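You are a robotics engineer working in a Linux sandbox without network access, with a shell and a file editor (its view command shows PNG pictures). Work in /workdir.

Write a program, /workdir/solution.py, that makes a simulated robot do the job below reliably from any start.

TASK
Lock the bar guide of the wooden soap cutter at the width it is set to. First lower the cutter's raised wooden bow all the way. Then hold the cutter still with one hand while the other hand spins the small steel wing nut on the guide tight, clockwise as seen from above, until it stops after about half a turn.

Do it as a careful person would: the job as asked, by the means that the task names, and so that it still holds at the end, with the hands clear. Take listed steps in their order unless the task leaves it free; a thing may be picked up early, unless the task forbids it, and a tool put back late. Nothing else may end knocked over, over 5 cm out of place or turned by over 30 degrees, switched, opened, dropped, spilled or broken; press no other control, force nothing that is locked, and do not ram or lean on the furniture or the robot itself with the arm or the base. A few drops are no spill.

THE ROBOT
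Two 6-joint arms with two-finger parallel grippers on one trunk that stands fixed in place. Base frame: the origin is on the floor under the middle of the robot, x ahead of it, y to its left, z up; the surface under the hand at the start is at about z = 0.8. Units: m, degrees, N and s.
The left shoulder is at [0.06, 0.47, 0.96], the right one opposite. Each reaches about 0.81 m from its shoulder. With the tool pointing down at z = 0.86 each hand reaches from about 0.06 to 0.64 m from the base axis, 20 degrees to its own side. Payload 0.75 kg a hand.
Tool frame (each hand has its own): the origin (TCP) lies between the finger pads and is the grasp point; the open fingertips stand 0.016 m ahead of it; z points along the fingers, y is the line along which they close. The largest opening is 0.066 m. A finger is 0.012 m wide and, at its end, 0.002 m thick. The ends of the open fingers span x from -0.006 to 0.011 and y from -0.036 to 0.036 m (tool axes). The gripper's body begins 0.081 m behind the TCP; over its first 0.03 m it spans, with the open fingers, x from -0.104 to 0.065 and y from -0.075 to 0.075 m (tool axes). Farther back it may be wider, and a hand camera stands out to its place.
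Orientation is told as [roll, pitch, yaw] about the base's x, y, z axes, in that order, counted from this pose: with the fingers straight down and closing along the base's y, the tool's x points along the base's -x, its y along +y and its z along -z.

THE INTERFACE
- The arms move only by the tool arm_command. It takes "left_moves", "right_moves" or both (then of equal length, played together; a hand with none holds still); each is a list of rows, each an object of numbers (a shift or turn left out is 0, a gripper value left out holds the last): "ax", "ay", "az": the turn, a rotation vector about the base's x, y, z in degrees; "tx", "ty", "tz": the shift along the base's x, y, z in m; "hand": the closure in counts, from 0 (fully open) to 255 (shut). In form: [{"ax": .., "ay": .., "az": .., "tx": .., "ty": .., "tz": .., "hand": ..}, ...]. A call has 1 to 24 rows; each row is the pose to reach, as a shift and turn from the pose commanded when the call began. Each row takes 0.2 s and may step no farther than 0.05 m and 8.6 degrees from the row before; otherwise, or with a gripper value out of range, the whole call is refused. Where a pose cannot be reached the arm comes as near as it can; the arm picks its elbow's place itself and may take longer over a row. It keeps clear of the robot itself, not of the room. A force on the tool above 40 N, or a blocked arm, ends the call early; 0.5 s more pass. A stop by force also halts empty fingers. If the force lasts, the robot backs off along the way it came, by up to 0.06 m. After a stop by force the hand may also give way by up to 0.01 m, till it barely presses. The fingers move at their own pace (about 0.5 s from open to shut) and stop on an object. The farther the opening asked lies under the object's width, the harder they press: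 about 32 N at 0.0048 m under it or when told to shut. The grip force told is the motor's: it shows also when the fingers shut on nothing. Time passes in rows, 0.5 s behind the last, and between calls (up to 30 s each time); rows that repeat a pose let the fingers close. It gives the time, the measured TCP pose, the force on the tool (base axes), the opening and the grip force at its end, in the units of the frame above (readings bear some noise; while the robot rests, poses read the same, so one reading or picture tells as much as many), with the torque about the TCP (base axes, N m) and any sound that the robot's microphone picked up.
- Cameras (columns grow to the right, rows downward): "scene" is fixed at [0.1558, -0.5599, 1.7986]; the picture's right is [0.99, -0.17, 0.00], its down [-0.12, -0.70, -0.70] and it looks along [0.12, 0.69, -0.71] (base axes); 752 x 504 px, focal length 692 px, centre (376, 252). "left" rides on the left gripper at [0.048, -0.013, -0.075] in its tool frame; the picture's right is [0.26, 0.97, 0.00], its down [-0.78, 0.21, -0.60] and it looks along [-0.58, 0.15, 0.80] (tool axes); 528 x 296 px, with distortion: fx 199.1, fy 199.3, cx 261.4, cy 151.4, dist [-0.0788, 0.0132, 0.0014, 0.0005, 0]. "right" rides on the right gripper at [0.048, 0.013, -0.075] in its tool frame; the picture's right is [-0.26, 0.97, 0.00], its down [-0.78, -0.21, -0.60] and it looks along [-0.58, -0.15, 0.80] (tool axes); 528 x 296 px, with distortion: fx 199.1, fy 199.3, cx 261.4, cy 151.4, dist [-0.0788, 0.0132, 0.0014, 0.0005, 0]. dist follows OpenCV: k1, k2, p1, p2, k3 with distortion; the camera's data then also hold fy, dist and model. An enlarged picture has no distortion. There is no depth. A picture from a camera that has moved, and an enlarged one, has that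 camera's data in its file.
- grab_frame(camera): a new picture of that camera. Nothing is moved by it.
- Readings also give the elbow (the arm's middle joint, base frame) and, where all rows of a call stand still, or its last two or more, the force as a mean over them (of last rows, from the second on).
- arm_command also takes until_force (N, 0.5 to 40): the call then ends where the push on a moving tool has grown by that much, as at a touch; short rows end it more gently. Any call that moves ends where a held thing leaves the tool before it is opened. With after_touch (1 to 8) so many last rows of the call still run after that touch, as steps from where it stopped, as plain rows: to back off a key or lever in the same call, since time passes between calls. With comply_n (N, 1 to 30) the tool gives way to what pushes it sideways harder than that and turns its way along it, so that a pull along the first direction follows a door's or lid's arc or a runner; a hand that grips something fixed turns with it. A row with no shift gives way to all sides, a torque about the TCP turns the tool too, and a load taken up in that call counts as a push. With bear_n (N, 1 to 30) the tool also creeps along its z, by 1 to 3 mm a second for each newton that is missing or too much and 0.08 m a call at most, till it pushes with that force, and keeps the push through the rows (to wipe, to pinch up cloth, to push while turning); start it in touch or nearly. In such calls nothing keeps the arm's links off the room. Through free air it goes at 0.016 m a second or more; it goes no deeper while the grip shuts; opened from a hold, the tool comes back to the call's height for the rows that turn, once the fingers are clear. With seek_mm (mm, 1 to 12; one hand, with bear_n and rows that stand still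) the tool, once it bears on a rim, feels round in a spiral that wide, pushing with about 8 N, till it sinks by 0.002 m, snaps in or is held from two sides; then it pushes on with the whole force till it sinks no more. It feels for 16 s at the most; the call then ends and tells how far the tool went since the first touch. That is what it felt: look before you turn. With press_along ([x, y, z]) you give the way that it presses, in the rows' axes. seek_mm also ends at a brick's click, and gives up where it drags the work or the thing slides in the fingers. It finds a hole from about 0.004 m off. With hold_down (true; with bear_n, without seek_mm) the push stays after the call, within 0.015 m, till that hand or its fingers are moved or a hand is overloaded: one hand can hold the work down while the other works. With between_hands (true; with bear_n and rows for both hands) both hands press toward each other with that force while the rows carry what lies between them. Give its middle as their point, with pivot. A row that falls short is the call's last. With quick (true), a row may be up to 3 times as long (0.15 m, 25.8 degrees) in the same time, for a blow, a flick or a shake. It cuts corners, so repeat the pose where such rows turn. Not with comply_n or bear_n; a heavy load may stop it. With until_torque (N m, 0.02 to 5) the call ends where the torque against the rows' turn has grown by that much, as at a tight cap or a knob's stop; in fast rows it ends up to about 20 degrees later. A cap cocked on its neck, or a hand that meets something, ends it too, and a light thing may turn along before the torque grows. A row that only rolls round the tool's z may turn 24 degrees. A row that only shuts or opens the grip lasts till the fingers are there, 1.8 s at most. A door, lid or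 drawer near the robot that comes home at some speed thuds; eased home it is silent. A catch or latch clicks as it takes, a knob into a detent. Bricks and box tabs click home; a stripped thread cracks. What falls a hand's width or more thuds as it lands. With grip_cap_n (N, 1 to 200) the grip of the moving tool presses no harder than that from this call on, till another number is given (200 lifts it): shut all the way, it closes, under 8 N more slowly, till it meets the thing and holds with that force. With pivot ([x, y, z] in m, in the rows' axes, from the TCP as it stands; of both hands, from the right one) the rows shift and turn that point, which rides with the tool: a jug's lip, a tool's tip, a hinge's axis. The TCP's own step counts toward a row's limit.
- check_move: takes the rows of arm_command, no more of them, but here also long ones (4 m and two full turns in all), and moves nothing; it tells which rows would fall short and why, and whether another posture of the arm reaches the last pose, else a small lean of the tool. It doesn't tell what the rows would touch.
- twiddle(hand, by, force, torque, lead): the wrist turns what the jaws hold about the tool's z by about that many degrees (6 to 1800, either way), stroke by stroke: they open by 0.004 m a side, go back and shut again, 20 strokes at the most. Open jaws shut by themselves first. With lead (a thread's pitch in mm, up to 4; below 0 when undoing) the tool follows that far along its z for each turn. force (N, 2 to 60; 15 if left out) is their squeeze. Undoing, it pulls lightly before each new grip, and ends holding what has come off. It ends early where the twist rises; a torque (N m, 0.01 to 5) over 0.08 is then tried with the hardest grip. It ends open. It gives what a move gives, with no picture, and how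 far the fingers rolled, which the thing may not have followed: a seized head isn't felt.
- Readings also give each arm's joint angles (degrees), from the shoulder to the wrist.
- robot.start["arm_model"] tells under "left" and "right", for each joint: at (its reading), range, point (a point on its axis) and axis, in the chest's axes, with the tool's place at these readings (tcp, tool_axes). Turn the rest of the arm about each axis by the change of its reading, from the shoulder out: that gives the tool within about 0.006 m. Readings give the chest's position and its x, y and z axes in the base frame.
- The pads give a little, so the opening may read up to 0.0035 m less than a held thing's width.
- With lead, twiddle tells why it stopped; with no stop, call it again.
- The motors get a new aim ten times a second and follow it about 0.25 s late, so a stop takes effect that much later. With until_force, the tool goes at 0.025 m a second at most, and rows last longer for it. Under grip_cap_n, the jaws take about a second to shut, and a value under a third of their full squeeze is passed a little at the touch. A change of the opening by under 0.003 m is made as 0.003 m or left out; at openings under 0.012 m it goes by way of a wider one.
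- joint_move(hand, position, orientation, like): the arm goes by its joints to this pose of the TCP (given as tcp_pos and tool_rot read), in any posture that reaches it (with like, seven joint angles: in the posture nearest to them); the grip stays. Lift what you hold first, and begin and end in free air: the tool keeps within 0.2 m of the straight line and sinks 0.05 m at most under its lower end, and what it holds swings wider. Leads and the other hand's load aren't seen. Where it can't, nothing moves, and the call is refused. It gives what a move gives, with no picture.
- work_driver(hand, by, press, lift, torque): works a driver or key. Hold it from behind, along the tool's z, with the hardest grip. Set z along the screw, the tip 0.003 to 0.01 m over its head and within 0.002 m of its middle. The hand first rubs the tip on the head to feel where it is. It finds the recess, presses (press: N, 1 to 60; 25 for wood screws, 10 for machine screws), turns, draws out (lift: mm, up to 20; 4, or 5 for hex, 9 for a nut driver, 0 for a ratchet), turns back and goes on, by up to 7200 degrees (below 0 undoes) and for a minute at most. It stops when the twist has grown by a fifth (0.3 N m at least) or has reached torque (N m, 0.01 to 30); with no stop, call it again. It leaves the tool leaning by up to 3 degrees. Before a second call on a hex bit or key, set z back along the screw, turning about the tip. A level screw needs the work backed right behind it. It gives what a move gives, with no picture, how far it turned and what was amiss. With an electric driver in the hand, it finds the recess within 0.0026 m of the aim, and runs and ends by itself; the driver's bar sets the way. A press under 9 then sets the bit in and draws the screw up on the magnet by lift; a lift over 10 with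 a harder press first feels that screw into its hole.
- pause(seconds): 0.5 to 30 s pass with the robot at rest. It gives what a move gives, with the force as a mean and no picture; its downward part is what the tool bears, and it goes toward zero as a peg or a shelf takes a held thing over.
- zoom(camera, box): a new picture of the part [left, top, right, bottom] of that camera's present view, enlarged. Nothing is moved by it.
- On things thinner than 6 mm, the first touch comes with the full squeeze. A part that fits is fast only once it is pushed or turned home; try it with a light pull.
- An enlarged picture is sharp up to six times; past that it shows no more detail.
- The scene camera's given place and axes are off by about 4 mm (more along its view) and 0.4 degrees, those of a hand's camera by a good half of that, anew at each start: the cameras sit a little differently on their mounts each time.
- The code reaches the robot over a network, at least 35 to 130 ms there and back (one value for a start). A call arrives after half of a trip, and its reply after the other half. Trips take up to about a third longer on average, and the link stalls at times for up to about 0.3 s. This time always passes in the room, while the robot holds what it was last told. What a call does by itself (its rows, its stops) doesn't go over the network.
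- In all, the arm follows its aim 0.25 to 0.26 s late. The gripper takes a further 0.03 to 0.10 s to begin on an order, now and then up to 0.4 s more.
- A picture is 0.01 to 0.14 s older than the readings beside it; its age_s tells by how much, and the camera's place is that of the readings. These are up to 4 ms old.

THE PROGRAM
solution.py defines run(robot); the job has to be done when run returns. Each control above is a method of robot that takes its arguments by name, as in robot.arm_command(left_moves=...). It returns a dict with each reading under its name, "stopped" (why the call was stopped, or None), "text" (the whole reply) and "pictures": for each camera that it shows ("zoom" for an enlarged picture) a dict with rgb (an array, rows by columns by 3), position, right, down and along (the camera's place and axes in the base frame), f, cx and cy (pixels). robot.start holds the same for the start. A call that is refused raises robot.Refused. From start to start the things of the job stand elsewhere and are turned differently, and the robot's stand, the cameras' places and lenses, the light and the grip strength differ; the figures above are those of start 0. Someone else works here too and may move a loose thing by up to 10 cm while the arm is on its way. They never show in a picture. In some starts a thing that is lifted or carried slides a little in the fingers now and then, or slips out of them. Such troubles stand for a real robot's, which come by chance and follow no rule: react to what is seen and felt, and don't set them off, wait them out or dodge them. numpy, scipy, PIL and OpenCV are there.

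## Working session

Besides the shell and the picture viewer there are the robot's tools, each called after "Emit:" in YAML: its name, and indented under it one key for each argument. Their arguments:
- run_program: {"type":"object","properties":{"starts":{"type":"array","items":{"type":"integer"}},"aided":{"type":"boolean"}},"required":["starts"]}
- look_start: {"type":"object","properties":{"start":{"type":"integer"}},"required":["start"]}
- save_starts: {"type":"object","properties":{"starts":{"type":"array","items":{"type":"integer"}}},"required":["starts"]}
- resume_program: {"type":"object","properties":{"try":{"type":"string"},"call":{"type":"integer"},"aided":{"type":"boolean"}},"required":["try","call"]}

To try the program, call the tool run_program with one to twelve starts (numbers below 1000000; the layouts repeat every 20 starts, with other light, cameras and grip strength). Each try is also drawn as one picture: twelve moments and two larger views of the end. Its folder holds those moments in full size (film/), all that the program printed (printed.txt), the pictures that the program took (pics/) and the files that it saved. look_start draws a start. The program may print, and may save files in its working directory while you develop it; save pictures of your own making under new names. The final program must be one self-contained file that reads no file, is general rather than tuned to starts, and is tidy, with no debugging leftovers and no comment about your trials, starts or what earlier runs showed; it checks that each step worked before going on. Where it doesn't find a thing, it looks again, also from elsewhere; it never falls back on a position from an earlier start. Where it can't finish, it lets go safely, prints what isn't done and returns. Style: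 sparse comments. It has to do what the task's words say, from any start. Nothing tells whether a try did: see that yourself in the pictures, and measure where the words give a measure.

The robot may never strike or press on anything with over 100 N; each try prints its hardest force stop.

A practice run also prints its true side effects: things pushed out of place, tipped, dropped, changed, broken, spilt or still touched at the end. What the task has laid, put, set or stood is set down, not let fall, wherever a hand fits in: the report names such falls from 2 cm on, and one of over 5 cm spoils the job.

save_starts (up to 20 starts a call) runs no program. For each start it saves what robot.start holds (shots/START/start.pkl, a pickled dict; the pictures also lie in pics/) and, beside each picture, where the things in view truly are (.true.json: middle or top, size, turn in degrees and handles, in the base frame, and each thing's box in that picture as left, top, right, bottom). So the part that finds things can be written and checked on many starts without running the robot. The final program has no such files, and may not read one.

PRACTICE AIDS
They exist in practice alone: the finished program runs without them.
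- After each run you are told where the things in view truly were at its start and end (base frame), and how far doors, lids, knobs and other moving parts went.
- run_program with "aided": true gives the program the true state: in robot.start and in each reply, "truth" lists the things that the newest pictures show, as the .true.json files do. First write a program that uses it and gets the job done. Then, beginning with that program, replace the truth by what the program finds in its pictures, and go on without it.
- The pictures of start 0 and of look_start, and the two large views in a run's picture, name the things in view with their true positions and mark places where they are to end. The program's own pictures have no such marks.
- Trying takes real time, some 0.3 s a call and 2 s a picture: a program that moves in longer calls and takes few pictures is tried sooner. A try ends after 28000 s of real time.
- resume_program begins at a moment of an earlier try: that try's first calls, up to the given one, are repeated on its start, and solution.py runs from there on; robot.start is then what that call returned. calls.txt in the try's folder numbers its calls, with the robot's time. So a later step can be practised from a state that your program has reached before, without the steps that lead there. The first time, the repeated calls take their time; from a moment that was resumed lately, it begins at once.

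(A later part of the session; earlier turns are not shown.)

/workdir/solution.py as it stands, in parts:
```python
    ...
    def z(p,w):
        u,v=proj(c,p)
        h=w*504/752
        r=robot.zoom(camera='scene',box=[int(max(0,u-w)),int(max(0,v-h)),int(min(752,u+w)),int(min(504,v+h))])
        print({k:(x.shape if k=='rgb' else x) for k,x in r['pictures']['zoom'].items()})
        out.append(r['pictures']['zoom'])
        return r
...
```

View /workdir/pics/z0.png

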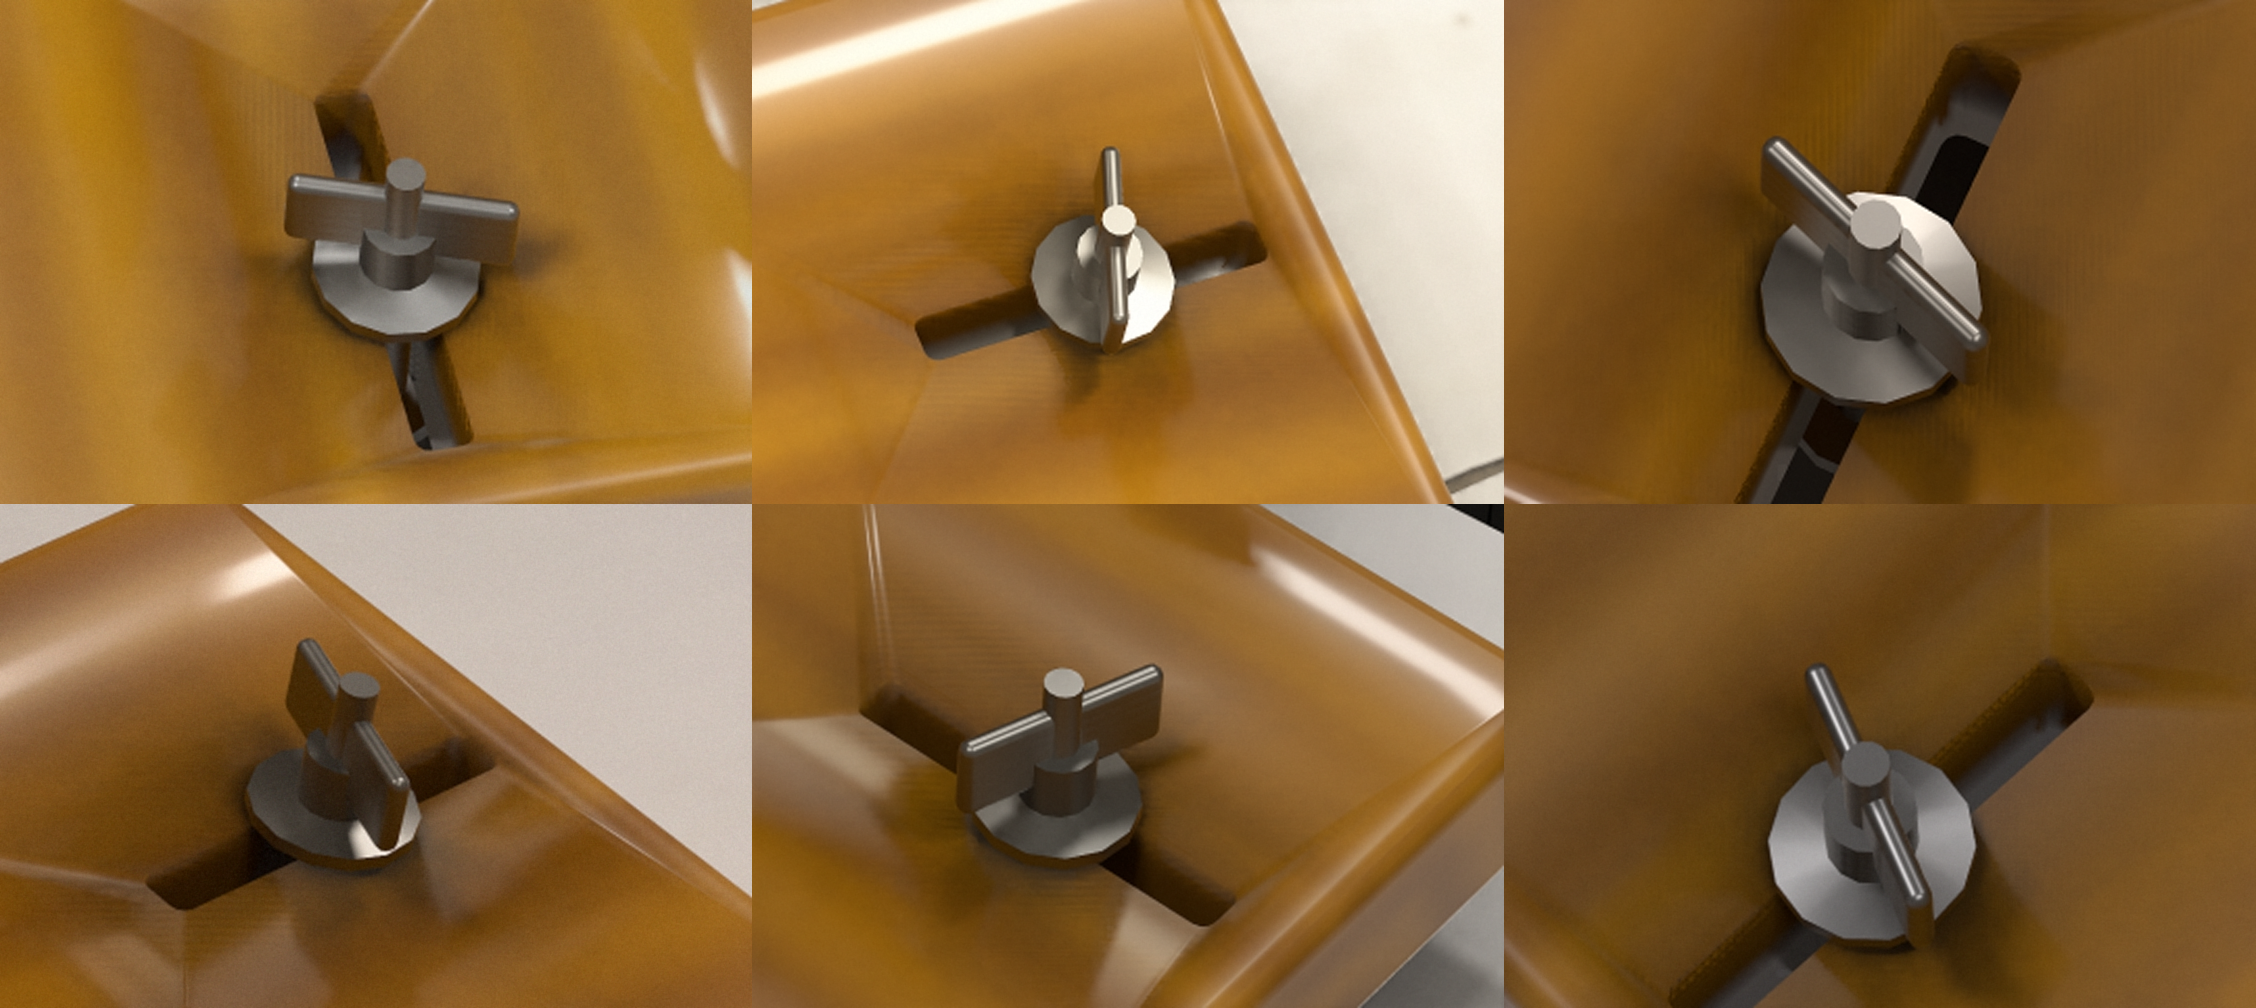

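View /workdir/pics/z2.png

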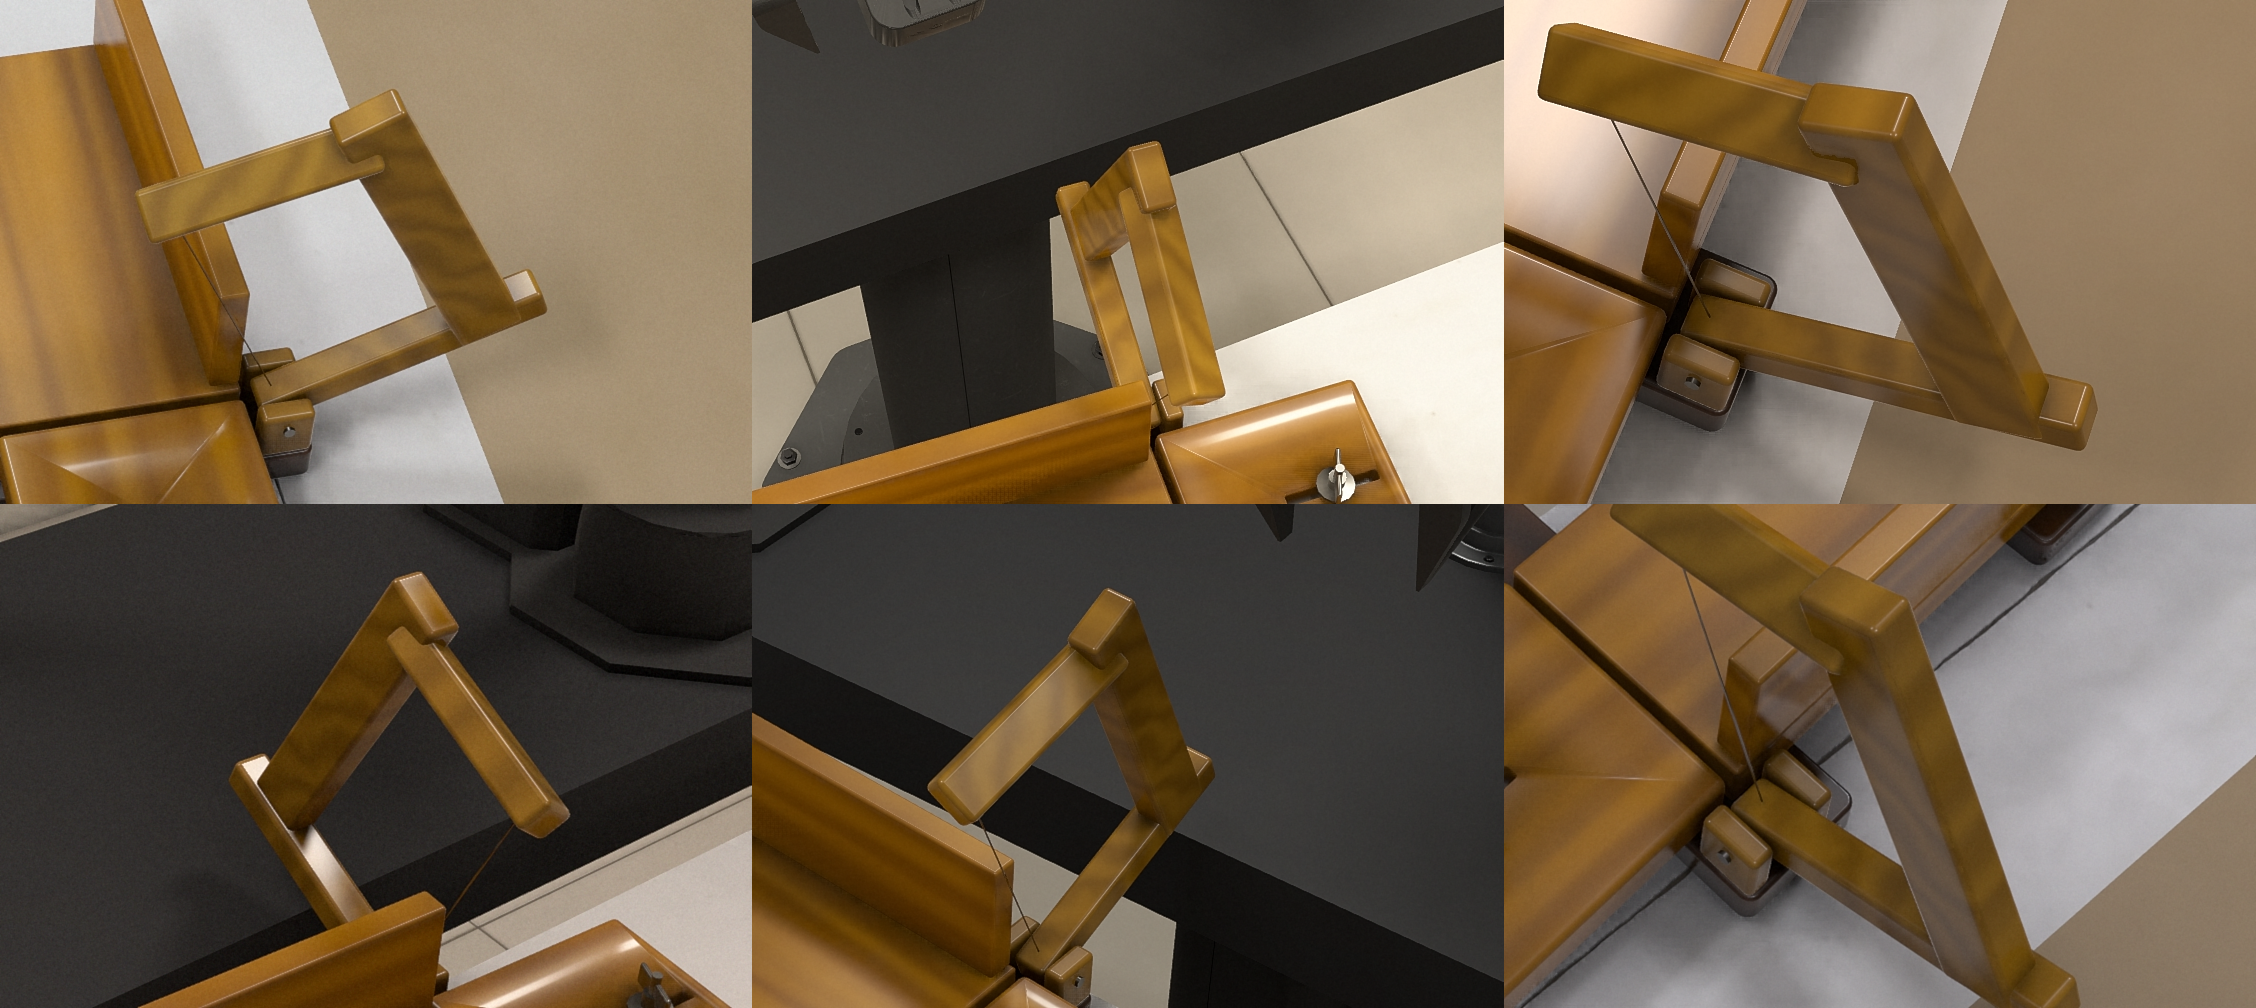

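View /workdir/pics/z3.png

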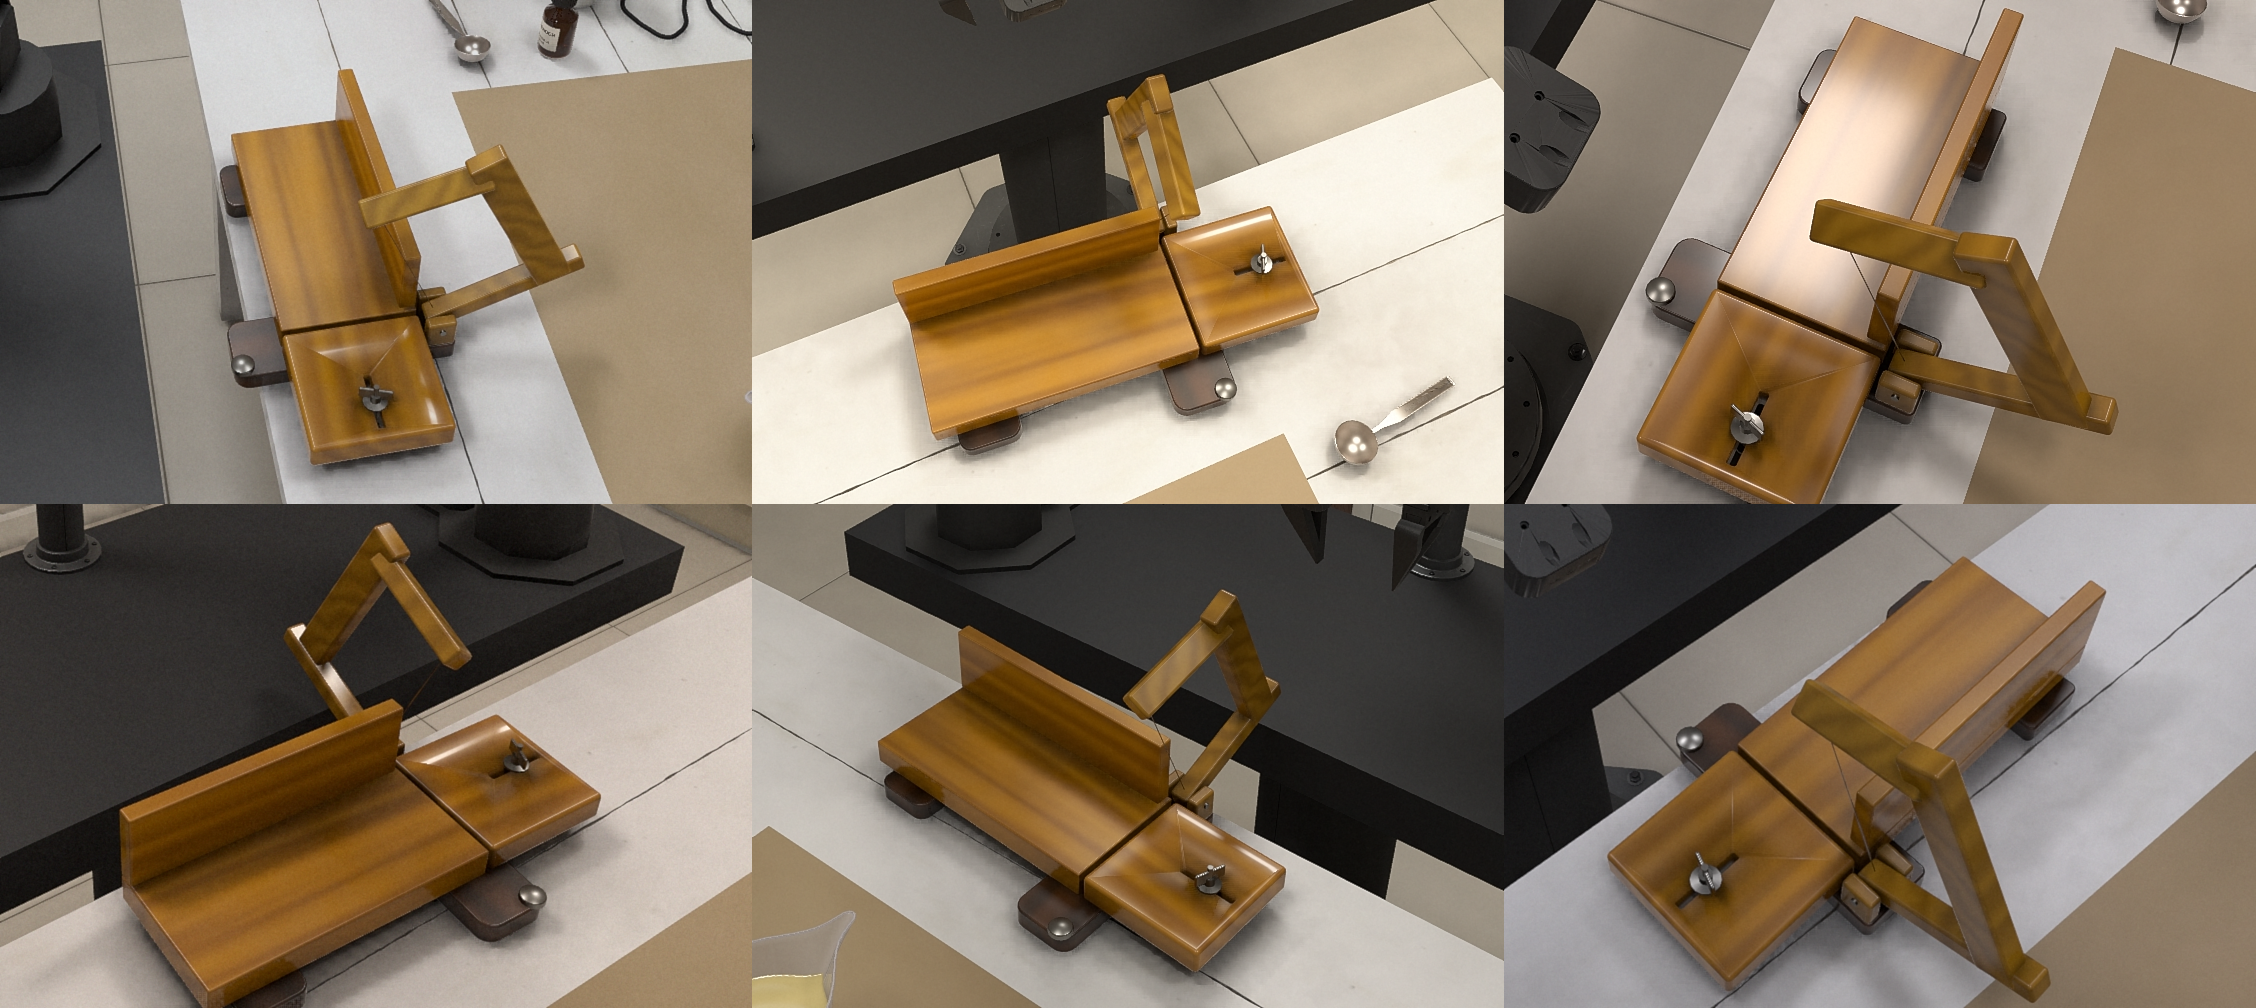

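```bash
mkdir -p /workdir/dev; cd /workdir/dev; cat > tri.py <<'EOF'
import numpy as np, pickle
from scipy.optimize import least_squares
from scipy.spatial.transform import Rotation as Ro
S=[0,1,4,8,9,7]
D={s:pickle.load(open(f'../runs/002_start{s}/z.pkl','rb')) for s in S}
def pose(T):
    n=np.array(T['wing nut']['pivot']); y=np.radians(T['wooden soap cutter']['yaw'])
    return Ro.from_euler('z',y).as_matrix(), np.array([n[0],n[1],0.8])
# montage coordinates
z3={
'bed_top_-X-Y':{0:(232,135),1:(933,432),4:(1856,17),8:(207,995),9:(878,741),7:(1966,557)},
'bed_top_+X-Y':{0:(279,329),1:(1197,345),4:(1718,283),8:(487,848),9:(1084,879),7:(1739,745)},
'fence_top_-X_in':{0:(338,71),1:(897,292),4:(2005,9),8:(128,818),9:(959,630),7:(2091,580)},
'fence_top_-X_out':{0:(352,69),1:(892,281),4:(2023,13),8:(120,809),9:(968,625),7:(2106,590)},
'fence_top_+X_in':{0:(405,263),1:(1162,216),4:(1877,291),8:(403,708),9:(1162,743),7:(1859,790)},
'guide_-X-Y':{0:(283,335),1:(1204,343),4:(1715,289),8:(494,846),9:(1089,882),7:(1733,750)},
'guide_-X+Y':{0:(417,315),1:(1165,237),4:(1880,357),8:(397,759),9:(1178,803),7:(1851,850)},
'guide_+X+Y':{0:(455,428),1:(1271,206),8:(497,714),9:(1286,870),7:(1729,972)},
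'guide_+X-Y':{0:(309,449),1:(1319,304),4:(1637,436),8:(601,794),9:(1199,957),7:(1608,858)},
'ball':{0:(243,364),1:(1225,388),4:(1660,290),8:(533,896),9:(1060,929),7:(1690,740)},
}
z0={'stud_top':{0:(406,174),1:(1118,220),4:(1875,224),8:(359,686),9:(1063,683),7:(1866,764)},
'washer_c':{0:(396,268),1:(1103,280),4:(1871,296),8:(333,803),9:(1056,802),7:(1872,844)},
'wing_-Y':{0:(292,179),1:(1120,320),4:(1771,143),8:(404,783),9:(965,745),7:(1816,668)},
'wing_+Y':{0:(516,206),1:(1110,150),4:(1983,342),8:(305,642),9:(1158,668),7:(1918,899)}}
z2={'beam_end_top_+X':{0:(408,113),1:(1161,142),4:(1897,136),8:(422,572),9:(1133,599),7:(1876,634)},
'beam_end_top_-X':{0:(396,88),1:(1129,150),4:(1915,95),8:(394,580),9:(1108,589),7:(1908,600)},
'beam_end_bot_+X':{0:(341,143),1:(1175,203),4:(1800,123),8:(458,628),9:(1096,657),7:(1799,600)},
'beam_end_bot_-X':{0:(330,119),1:(1142,212),4:(1814,85),8:(429,640),9:(1068,640),7:(1829,566)},
'fpost_end_front_+X':{0:(146,217),1:(1224,394),4:(1538,92),8:(569,812),9:(961,809)},
'fpost_end_front_-X':{0:(135,190),1:(1176,404),4:(1550,25),8:(532,828),9:(928,786)},
'bpost_top_in_+X':{0:(541,292),4:(2083,422),8:(268,757),9:(1215,762),7:(2157,992)},
'bpost_top_in_-X':{0:(529,268),4:(2092,383),8:(237,762),9:(1192,745),7:(2178,968)},
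'bpost_top_out_+X':{0:(547,310),4:(2083,450)},
'pin':{0:(289,432),4:(1693,381),9:(1081,984),7:(1723,856)},
}
obs=[]
for k,g in ((3,z3),(0,z0),(2,z2)):
    for n,o in g.items():
        for s,(u,v) in o.items():
            i=S.index(s); obs.append((n,s,k,u-752*(i%3),v-504*(i//3)))
names=sorted({o[0] for o in obs})
def res(x):
    P=x[:3*len(names)].reshape(-1,3); C=x[3*len(names):].reshape(-1,6); r=[]
    for n,s,k,u,v in obs:
        R,t=pose(D[s][1]); c=D[s][0][k]; e=C[S.index(s)]
        d=Ro.from_rotvec(e[3:]).apply(R@P[names.index(n)])+t+e[:3]-c['position']
        zz=d@c['along']
        r+=[(c['cx']+c['f']*(d@c['right'])/zz-u)*zz/c['f']*1000,(c['cy']+c['f']*(d@c['down'])/zz-v)*zz/c['f']*1000]
    r+=list((C[:,:3]/0.006).ravel())+list((C[:,3:]/0.007).ravel())
    w=P[names.index('washer_c')]; r+=[w[0]*1e4,w[1]*1e4,(P[names.index('fence_top_-X_in'),2]-0.116)*3e3]
    return np.array(r)
x=least_squares(res,np.zeros(3*len(names)+36),loss='soft_l1').x
P=x[:3*len(names)].reshape(-1,3)
piv=np.array([-0.0886,0.0806,0.04])
for n,p in zip(names,P):
    q=Ro.from_euler('x',68,degrees=True).apply(p-piv)
    print(n,np.round(p*1000,1), np.round(q*1000,1) if n in z2 else '')
print(np.round(x[3*len(names):].reshape(-1,6)*1000,1)); print(np.abs(res(x)).mean())
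import json
A=[]
for s in range(20):
    T={t['name']:t for t in json.load(open(f'../shots/{s}/pics/000_scene.true.json'))['things']}
    R,t=pose(T); A.append([R.T@(np.array(p)-t) for p in (T['cutter bow']['pivot'],T['cutter bow']['handles'][0],T['wooden soap cutter']['centre'])])
print(np.mean(A,0)*1000,np.std(A,0)*1000)
EOF
python3 tri.py
```

```text
ball [ -76.8 -102.3   23.7] 
beam_end_bot_+X [-73.5  86.7 236.9] [  15.1 -180.3   79.4]
beam_end_bot_-X [-89.6  86.4 236.5] [  -1.  -180.1   79. ]
beam_end_top_+X [-73.1 114.7 252.1] [  15.5 -183.9  111. ]
beam_end_top_-X [-88.8 114.6 251.9] [  -0.2 -183.7  110.9]
bed_top_+X-Y [-90.6 -61.9  47.1] 
bed_top_-X-Y [-354.1  -62.6   43. ] 
bpost_top_in_+X [-82.7 208.8  99.9] [  5.9  -7.5 141.3]
bpost_top_in_-X [-97.7 208.2 101.7] [ -9.1  -9.4 141.4]
bpost_top_out_+X [-78.6 213.1  89.9] [ 10.    3.4 141.5]
fence_top_+X_in [-95.2  47.7 117.9] 
fence_top_-X_in [-352.3   48.8  116. ] 
fence_top_-X_out [-353.7   62.   115.1] 
fpost_end_front_+X [-78.9   1.1 194.3] [   9.7 -172.8  -15.9]
fpost_end_front_-X [-100.2    1.1  195.1] [ -11.6 -173.6  -15.6]
guide_+X+Y [36.1 60.4 46.4] 
guide_+X-Y [ 36.8 -62.3  46.1] 
guide_-X+Y [-83.7  59.5  48.6] 
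guide_-X-Y [-84.4 -62.1  47. ] 
pin [-64.8  80.5  41. ] [23.8 -0.9  0.3]
stud_top [-0.1  0.  69.4] 
washer_c [ 0.   0.  49.2] 
wing_+Y [ 4.7 13.5 65. ] 
wing_-Y [ -4.8 -13.4  65.2] 
[[ -0.3  -3.9   9.4  -4.8   1.3  -1.8]
 [ -1.   -3.3  -1.6  -3.6   0.1 -13.2]
 [ -1.5  -1.9  -5.1  -6.2   0.3   7.5]
 [ -5.6  -0.4  -6.3  -4.   -1.2   1. ]
 [ 15.9  -1.6   8.8  -3.3  -1.5  -3.5]
 [  4.7  -5.4  -0.   -0.2  -6.1   6.9]]
0.937091925445594
[[ -88.95350539   81.01117375   40.        ]
 [ -78.93904531  116.05674161  220.        ]
 [-158.46182528   -8.27032895   58.        ]] [[4.52033968e-01 5.99393009e-01 4.38854184e-15]
 [5.85868372e-01 5.62681659e-01 7.10347553e-14]
 [4.06388269e-01 8.58158755e-01 6.39734408e-15]]
```

```bash
cd /workdir/dev; cat > base.py <<'EOF'
import numpy as np, pickle
from scipy.spatial.transform import Rotation as Ro
np.set_printoptions(precision=4,suppress=True,linewidth=170)
DOWN=np.diag([-1.,1,-1])
def rot(ax,deg): return Ro.from_rotvec(np.array(ax,float)/np.linalg.norm(ax)*np.radians(deg)).as_matrix()
def rv(R): return Ro.from_matrix(R).as_rotvec(degrees=True)
def toolR(rpy): return Ro.from_euler('xyz',rpy,degrees=True).as_matrix()@DOWN
def cutter_pose(T):
    n=np.array(T['wing nut']['pivot']); y=T['wooden soap cutter']['yaw']
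    return rot([0,0,1],y), np.array([n[0],n[1],0.8])
def truth(r): return {t['name']:t for t in r['truth']}
class Arm:
    def __init__(s,robot,side):
        s.robot,s.side=robot,side; s.take(robot.start); s.cp,s.cR=s.p.copy(),s.R.copy()
    def take(s,r):
        s.r=r; s.p=np.array(r[s.side+'_tcp_pos']); s.R=toolR(r[s.side+'_tool_rot']); s.f=np.array(r[s.side+'_wrist_force']); s.tq=np.array(r[s.side+'_torque']); s.w=r[s.side+'_grip_width']; s.q=np.array(r[s.side+'_joint angles'])
    def rows(s,poses,hand=None,**kw):
        for i in range(0,len(poses),24):
            rows=[]
            for p,R in poses[i:i+24]:
                d=p-s.cp; a=rv(R@s.cR.T)
                row=dict(tx=d[0],ty=d[1],tz=d[2],ax=a[0],ay=a[1],az=a[2])
                if hand is not None: row['hand']=hand
                rows.append({k:float(v) for k,v in row.items()})
            r=s.robot.arm_command(**{s.side+'_moves':rows},**kw); s.take(r); s.cp,s.cR=p.copy(),R.copy()
            if r['stopped']: print('STOPPED',r['stopped']); break
        return r
    def go(s,p,R=None,step=0.03,turn=7,hand=None,rest=0,**kw):
        R=s.cR if R is None else R; p=np.array(p,float)
        a=rv(R@s.cR.T); n=int(max(1,np.ceil(np.linalg.norm(p-s.cp)/step),np.ceil(np.linalg.norm(a)/turn)))
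        P=[(s.cp+(p-s.cp)*k/n,Ro.from_rotvec(a*k/n,degrees=True).as_matrix()@s.cR) for k in range(1,n+1)]
        return s.rows(P+[P[-1]]*rest,hand,**kw)
    def show(s,tag=''):
        print(tag,s.side,'t',s.r['time'],'p',s.p,'err',np.round((s.p-s.cp)*1000,1),np.round(rv(s.R@s.cR.T),1),'f',s.f,'tq',s.tq,'w',s.w,'q',s.q)
EOF
cd ..; cat > solution.py <<'EOF'
import sys; sys.path.insert(0,'/workdir/dev')
from base import *
def run(robot):
    T=truth(robot.start); Rc,tc=cutter_pose(T)
    A=Arm(robot,'right' if Rc[1,0]<0 else 'left')
    out=[]
    def shot(tag,box=None):
        r=robot.grab_frame(camera=A.side); p=r['pictures'][A.side]
        out.append((tag,p,A.p,A.R,A.w))
        if box:
            r=robot.zoom(camera=A.side,box=box); out.append((tag+'z',r['pictures']['zoom'],A.p,A.R,A.w))
    yaw=np.degrees(np.arctan2(Rc[1,0],Rc[0,0]))
    R=rot([0,0,1],(yaw+70+90)%180-90)@DOWN
    top=tc+Rc@[0.03,0,0.22]
    r=A.go(top+[0,0,0.04],R); A.show('top'); print(r['text']); print(r.keys(), r['pictures'].keys())
    shot('a')
    A.go(tc+Rc@[0.0,0,0.15]); A.show('mid'); shot('b')
    A.go(tc+[0,0,0.115],step=0.01); A.show('low'); shot('c',[180,100,340,190])
    for d in ([2,0,0],[2,0,0],[2,0,0],[2,0,0],[-2,0,0],[-2,0,0],[-2,0,0],[-2,0,0],[-2,0,0],[0,2,0],[0,2,0],[0,2,0],[0,2,0],[0,-2,0],[0,-2,0],[0,-2,0],[0,-2,0],[0,0,2],[0,0,2],[0,0,2],[0,0,2],[0,0,2],[0,0,-2],[0,0,-2],[0,0,-2],[0,0,-2],[0,0,-2]):
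        A.go(A.cp+np.array(d)/1000); A.show(str(d))
    r=robot.pause(seconds=2); A.take(r); A.show('pause')
    shot('d',[180,100,340,190])
    A.go(A.cp+[0,0,0.02])
    for h in (100,170,220,255):
        A.go(A.cp,hand=h); A.show(f'h{h}'); shot(f'h{h}',[180,100,340,190])
    c=robot.start['pictures']['scene']; d=A.p+[0,0,0.08]-c['position']
    u=c['cx']+c['f']*(d@c['right'])/(d@c['along']); v=c['cy']+c['f']*(d@c['down'])/(d@c['along'])
    r=robot.zoom(camera='scene',box=[int(max(0,u-180)),int(max(0,v-120)),int(min(752,u+180)),int(min(504,v+120))]); out.append(('scene',r['pictures']['zoom'],A.p,A.R,A.w))
    print(robot.check_move(**{A.side+'_moves':[dict(tx=0.3)]}))
    pickle.dump((out,T),open('z.pkl','wb'))
EOF
```

```text
(no output)
```

Emit:
run_program:
  starts: [7,9]
  aided: true

```text
start 7: the program ran to its end; ended at 35 s after 52 calls; force stops 0; side effects: none; picture: runs/003_start7/film.png
truly, at the start (base frame, m): cutter bow middle [0.502, 0.064, 0.948], turned to 68.0 degrees (shut 0.0, open 68.0); wooden soap cutter middle [0.366, 0.127, 0.858], turned -86.0 degrees; wing nut middle [0.386, -0.03, 0.854], turned to 180.0 degrees (shut 0.0, open 360.0)
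truly, at the end (base frame, m): cutter bow middle [0.503, 0.069, 0.949], turned to 67.9 degrees (shut 0.0, open 68.0); wooden soap cutter middle [0.367, 0.131, 0.858], turned -85.0 degrees; wing nut middle [0.388, -0.026, 0.854], turned to 180.0 degrees (shut 0.0, open 360.0); kraft paper sheet middle [0.786, 0.055, 0.8], its own corners [[0.561, 0.434, 0.8], [0.551, -0.316, 0.8], [1.011, -0.323, 0.8], [1.021, 0.427, 0.8]], 100% lying open
truly, parts that move: cutter bow turns from 0 (shut) to 68 (open) degrees: 68 at the start, 67.7 to 68 on the way, 67.9 at the end; wing nut turns from 0 (shut) to 360 (open) degrees: 180 at the start, 180 to 180 on the way, 180 at the end
0.066 q [53.6 42.8  0.  53.5 -0.2 84.9 69.8]
[0, 0, -2] right t 25.6 p [ 0.3821 -0.0341  0.906 ] err [ -1.9  -4.1 -11. ] [-0.9  0.4 -0.2] f [14.8 20.4  2.2] tq [-0.37  0.16 -0.07] w 0.066 q [53.6 42.8  0.  53.7 -0.2 84.5 69.8]
[0, 0, -2] right t 26.4 p [ 0.3824 -0.0336  0.9057] err [-1.6 -3.6 -9.3] [-0.8  0.3 -0.2] f [12.6 18.   2.7] tq [-0.38  0.17 -0.02] w 0.066 q [53.6 42.8  0.  53.8 -0.2 84.3 69.8]
pause right t 29.0 p [ 0.3821 -0.0337  0.9055] err [-1.9 -3.7 -9.5] [-0.8  0.3 -0.2] f [10.9 14.3  2.3] tq [-0.27  0.11 -0.02] w 0.066 q [53.6 42.8  0.  53.9 -0.2 84.2 69.8]
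h100 right t 30.9 p [ 0.3814 -0.0349  0.9183] err [ -2.6  -4.9 -16.7] [-1.5  0.7 -0.1] f [ 5.6  6.7 -3.8] tq [0.03 0.09 0.02] w 0.04 q [53.6 42.7  0.  51.5 -0.2 87.4 69.7]
h170 right t 32.1 p [ 0.3814 -0.0347  0.9187] err [ -2.6  -4.7 -16.3] [-1.4  0.7 -0.1] f [ 8.2 11.4 -0.8] tq [-0.21  0.29 -0.02] w 0.022 q [53.6 42.7  0.  51.5 -0.2 87.4 69.7]
h220 right t 33.3 p [ 0.3814 -0.0347  0.919 ] err [ -2.6  -4.7 -16. ] [-1.4  0.7 -0.1] f [ 8.1 10.6 -0.9] tq [-0.2   0.27 -0.02] w 0.01 q [53.6 42.6  0.  51.5 -0.2 87.4 69.7]
h255 right t 34.4 p [ 0.3814 -0.035   0.9219] err [ -2.6  -5.  -13.1] [-1.4  0.7 -0.1] f [ -7.9 -10.5  -7. ] tq [ 0.34 -0.18 -0.02] w 0.0 q [53.6 42.6  0.  51.  -0.2 87.9 69.7]
{'stopped': None, 'text': 'right hand would fall short: row 1 (row 1: the arm is stretched; short by 0.239 m and 0.0 degrees; no clear posture reaches the last pose from here)', 'right hand would fall short': 'row 1 (row 1: the arm is stretched; short by 0.239 m and 0.0 degrees; no clear posture reaches the last pose from here)', 'truth': [{'name': 'cutter bow', 'centre': [0.503, 0.069, 0.949], 'handles': [[0.497, 0.062, 1.02]], 'moves': 'turns', 'axis': [-0.08, 1.0, 0.0], 'pivot': [0.462, 0.069, 0.84], 'now': 67.9, 'shut_open': [0.0, 68.0]}, {'name': 'wooden soap cutter', 'centre': [0.367, 0.131, 0.858], 'size': [0.393, 0.211, 0.116], 'yaw': -85.0, 'tilt': 0, 'foot_top_z': [0.8, 0.916]}, {'name': 'wing nut', 'centre': [0.388, -0.026, 0.854], 'handles': [[0.388, -0.026, 0.86]], 'moves': 'turns', 'axis': [0.0, 0.0, 1.0], 'pivot': [0.388, -0.026, 0.846], 'now': 180.0, 'shut_open': [0.0, 360.0]}, {'name': 'kraft paper sheet', 'centre': [0.786, 0.055, 0.8], 'corners': [[1.011, -0.323, 0.8], [1.021, 0.427, 0.8], [0.561, 0.434, 0.8], [0.551, -0.316, 0.8]], 'top_z': 0.8, 'own_corners': [[0.561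, 0.434, 0.8], [0.551, -0.316, 0.8], [1.011, -0.323, 0.8], [1.021, 0.427, 0.8]], 'lies_open': 1.0}], 'pictures': {}}

start 9: the program ran to its end; ended at 39 s after 52 calls; force stops 0; side effects: none; picture: runs/003_start9/film.png
truly, at the start (base frame, m): cutter bow middle [0.27, 0.0, 0.948], turned to 68.0 degrees (shut 0.0, open 68.0); wooden soap cutter middle [0.395, -0.082, 0.858], turned 86.0 degrees; wing nut middle [0.399, 0.077, 0.854], turned to 180.0 degrees (shut 0.0, open 360.0)
truly, at the end (base frame, m): cutter bow middle [0.27, 0.0, 0.948], turned to 68.0 degrees (shut 0.0, open 68.0); wooden soap cutter middle [0.395, -0.082, 0.858], turned 86.0 degrees; wing nut middle [0.399, 0.077, 0.854], turned to 180.0 degrees (shut 0.0, open 360.0); plastic funnel jug middle [0.741, -0.083, 0.86], turned 2.0 degrees; kraft paper sheet middle [0.786, 0.056, 0.8], its own corners [[0.561, 0.434, 0.8], [0.551, -0.316, 0.8], [1.011, -0.323, 0.8], [1.021, 0.427, 0.8]], 100% lying open
truly, parts that move: cutter bow turns from 0 (shut) to 68 (open) degrees: 68 at the start, 68 to 68 on the way, 68 at the end; wing nut turns from 0 (shut) to 360 (open) degrees: 180 at the start, 180 to 180 on the way, 180 at the end
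tq [ 0.41  0.26 -0.05] w 0.0661 q [49.1 35.2  0.  66.   0.5 79.4 24.8]
[0, 0, -2] left t 28.8 p [0.395  0.0807 0.9118] err [-2.   3.7 -3.2] [ 0.1  0.7 -0.1] f [ 7.7 -7.5  4.1] tq [ 0.41  0.26 -0.02] w 0.0661 q [49.1 35.2  0.  66.2  0.5 79.1 24.8]
pause left t 31.5 p [0.3948 0.0809 0.9114] err [-2.2  3.9 -3.6] [ 0.1  0.7 -0.1] f [ 5.9 -6.7  3.3] tq [0.28 0.2  0.01] w 0.0661 q [49.1 35.2  0.  66.3  0.5 79.1 24.8]
h100 left t 33.8 p [0.3946 0.0813 0.9227] err [ -2.4   4.3 -12.3] [ 0.6  1.3 -0.1] f [  9.7 -11.1   0.6] tq [0.41 0.19 0.01] w 0.0399 q [49.1 35.1  0.  64.2  0.6 82.  24.8]
h170 left t 35.2 p [0.3945 0.0812 0.9228] err [ -2.5   4.2 -12.2] [ 0.6  1.3 -0.1] f [  9.9 -10.4   1.1] tq [0.39 0.17 0.02] w 0.022 q [49.1 35.1  0.  64.2  0.6 82.  24.8]
h220 left t 36.5 p [0.3944 0.0811 0.923 ] err [ -2.6   4.1 -12. ] [ 0.5  1.3 -0.1] f [  9.8 -10.7   0. ] tq [ 0.35  0.19 -0.04] w 0.0101 q [49.1 35.1  0.  64.2  0.7 81.9 24.8]
h255 left t 37.9 p [0.3939 0.0815 0.9242] err [ -3.1   4.5 -10.8] [ 0.6  1.4 -0.1] f [-6.6  6.3 -5.7] tq [-0.24 -0.36 -0.01] w 0.0 q [49.1 35.   0.  64.1  0.7 82.3 24.8]
{'stopped': None, 'text': 'left hand would fall short: row 1 (row 1: the arm is stretched; short by 0.206 m and 0.0 degrees; no clear posture reaches the last pose from here)', 'left hand would fall short': 'row 1 (row 1: the arm is stretched; short by 0.206 m and 0.0 degrees; no clear posture reaches the last pose from here)', 'truth': [{'name': 'cutter bow', 'centre': [0.27, 0.0, 0.948], 'handles': [[0.277, 0.007, 1.02]], 'moves': 'turns', 'axis': [-0.07, -1.0, 0.0], 'pivot': [0.311, -0.006, 0.84], 'now': 68.0, 'shut_open': [0.0, 68.0]}, {'name': 'wooden soap cutter', 'centre': [0.395, -0.082, 0.858], 'size': [0.393, 0.211, 0.116], 'yaw': 86.0, 'tilt': 0, 'foot_top_z': [0.8, 0.916]},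 {'name': 'wing nut', 'centre': [0.399, 0.077, 0.854], 'handles': [[0.399, 0.077, 0.86]], 'moves': 'turns', 'axis': [0.0, 0.0, 1.0], 'pivot': [0.399, 0.077, 0.846], 'now': 180.0, 'shut_open': [0.0, 360.0]}, {'name': 'plastic funnel jug', 'centre': [0.741, -0.083, 0.86], 'size': [0.193, 0.107, 0.12], 'yaw': 2.0, 'tilt': 0, 'foot_top_z': [0.8, 0.92], 'handles': [[0.831, -0.08, 0.88]]}, {'name': 'kraft paper sheet', 'centre': [0.786, 0.056, 0.8], 'corners': [[1.011, -0.323, 0.8], [1.021, 0.427, 0.8], [0.561, 0.434, 0.8], [0.551, -0.316, 0.8]], 'top_z': 0.8, 'own_corners': [[0.561, 0.434, 0.8], [0.551, -0.316, 0.8], [1.011, -0.323, 0.8], [1.021, 0.427, 0.8]], 'lies_open': 1.0}], 'pictures': {}}
```

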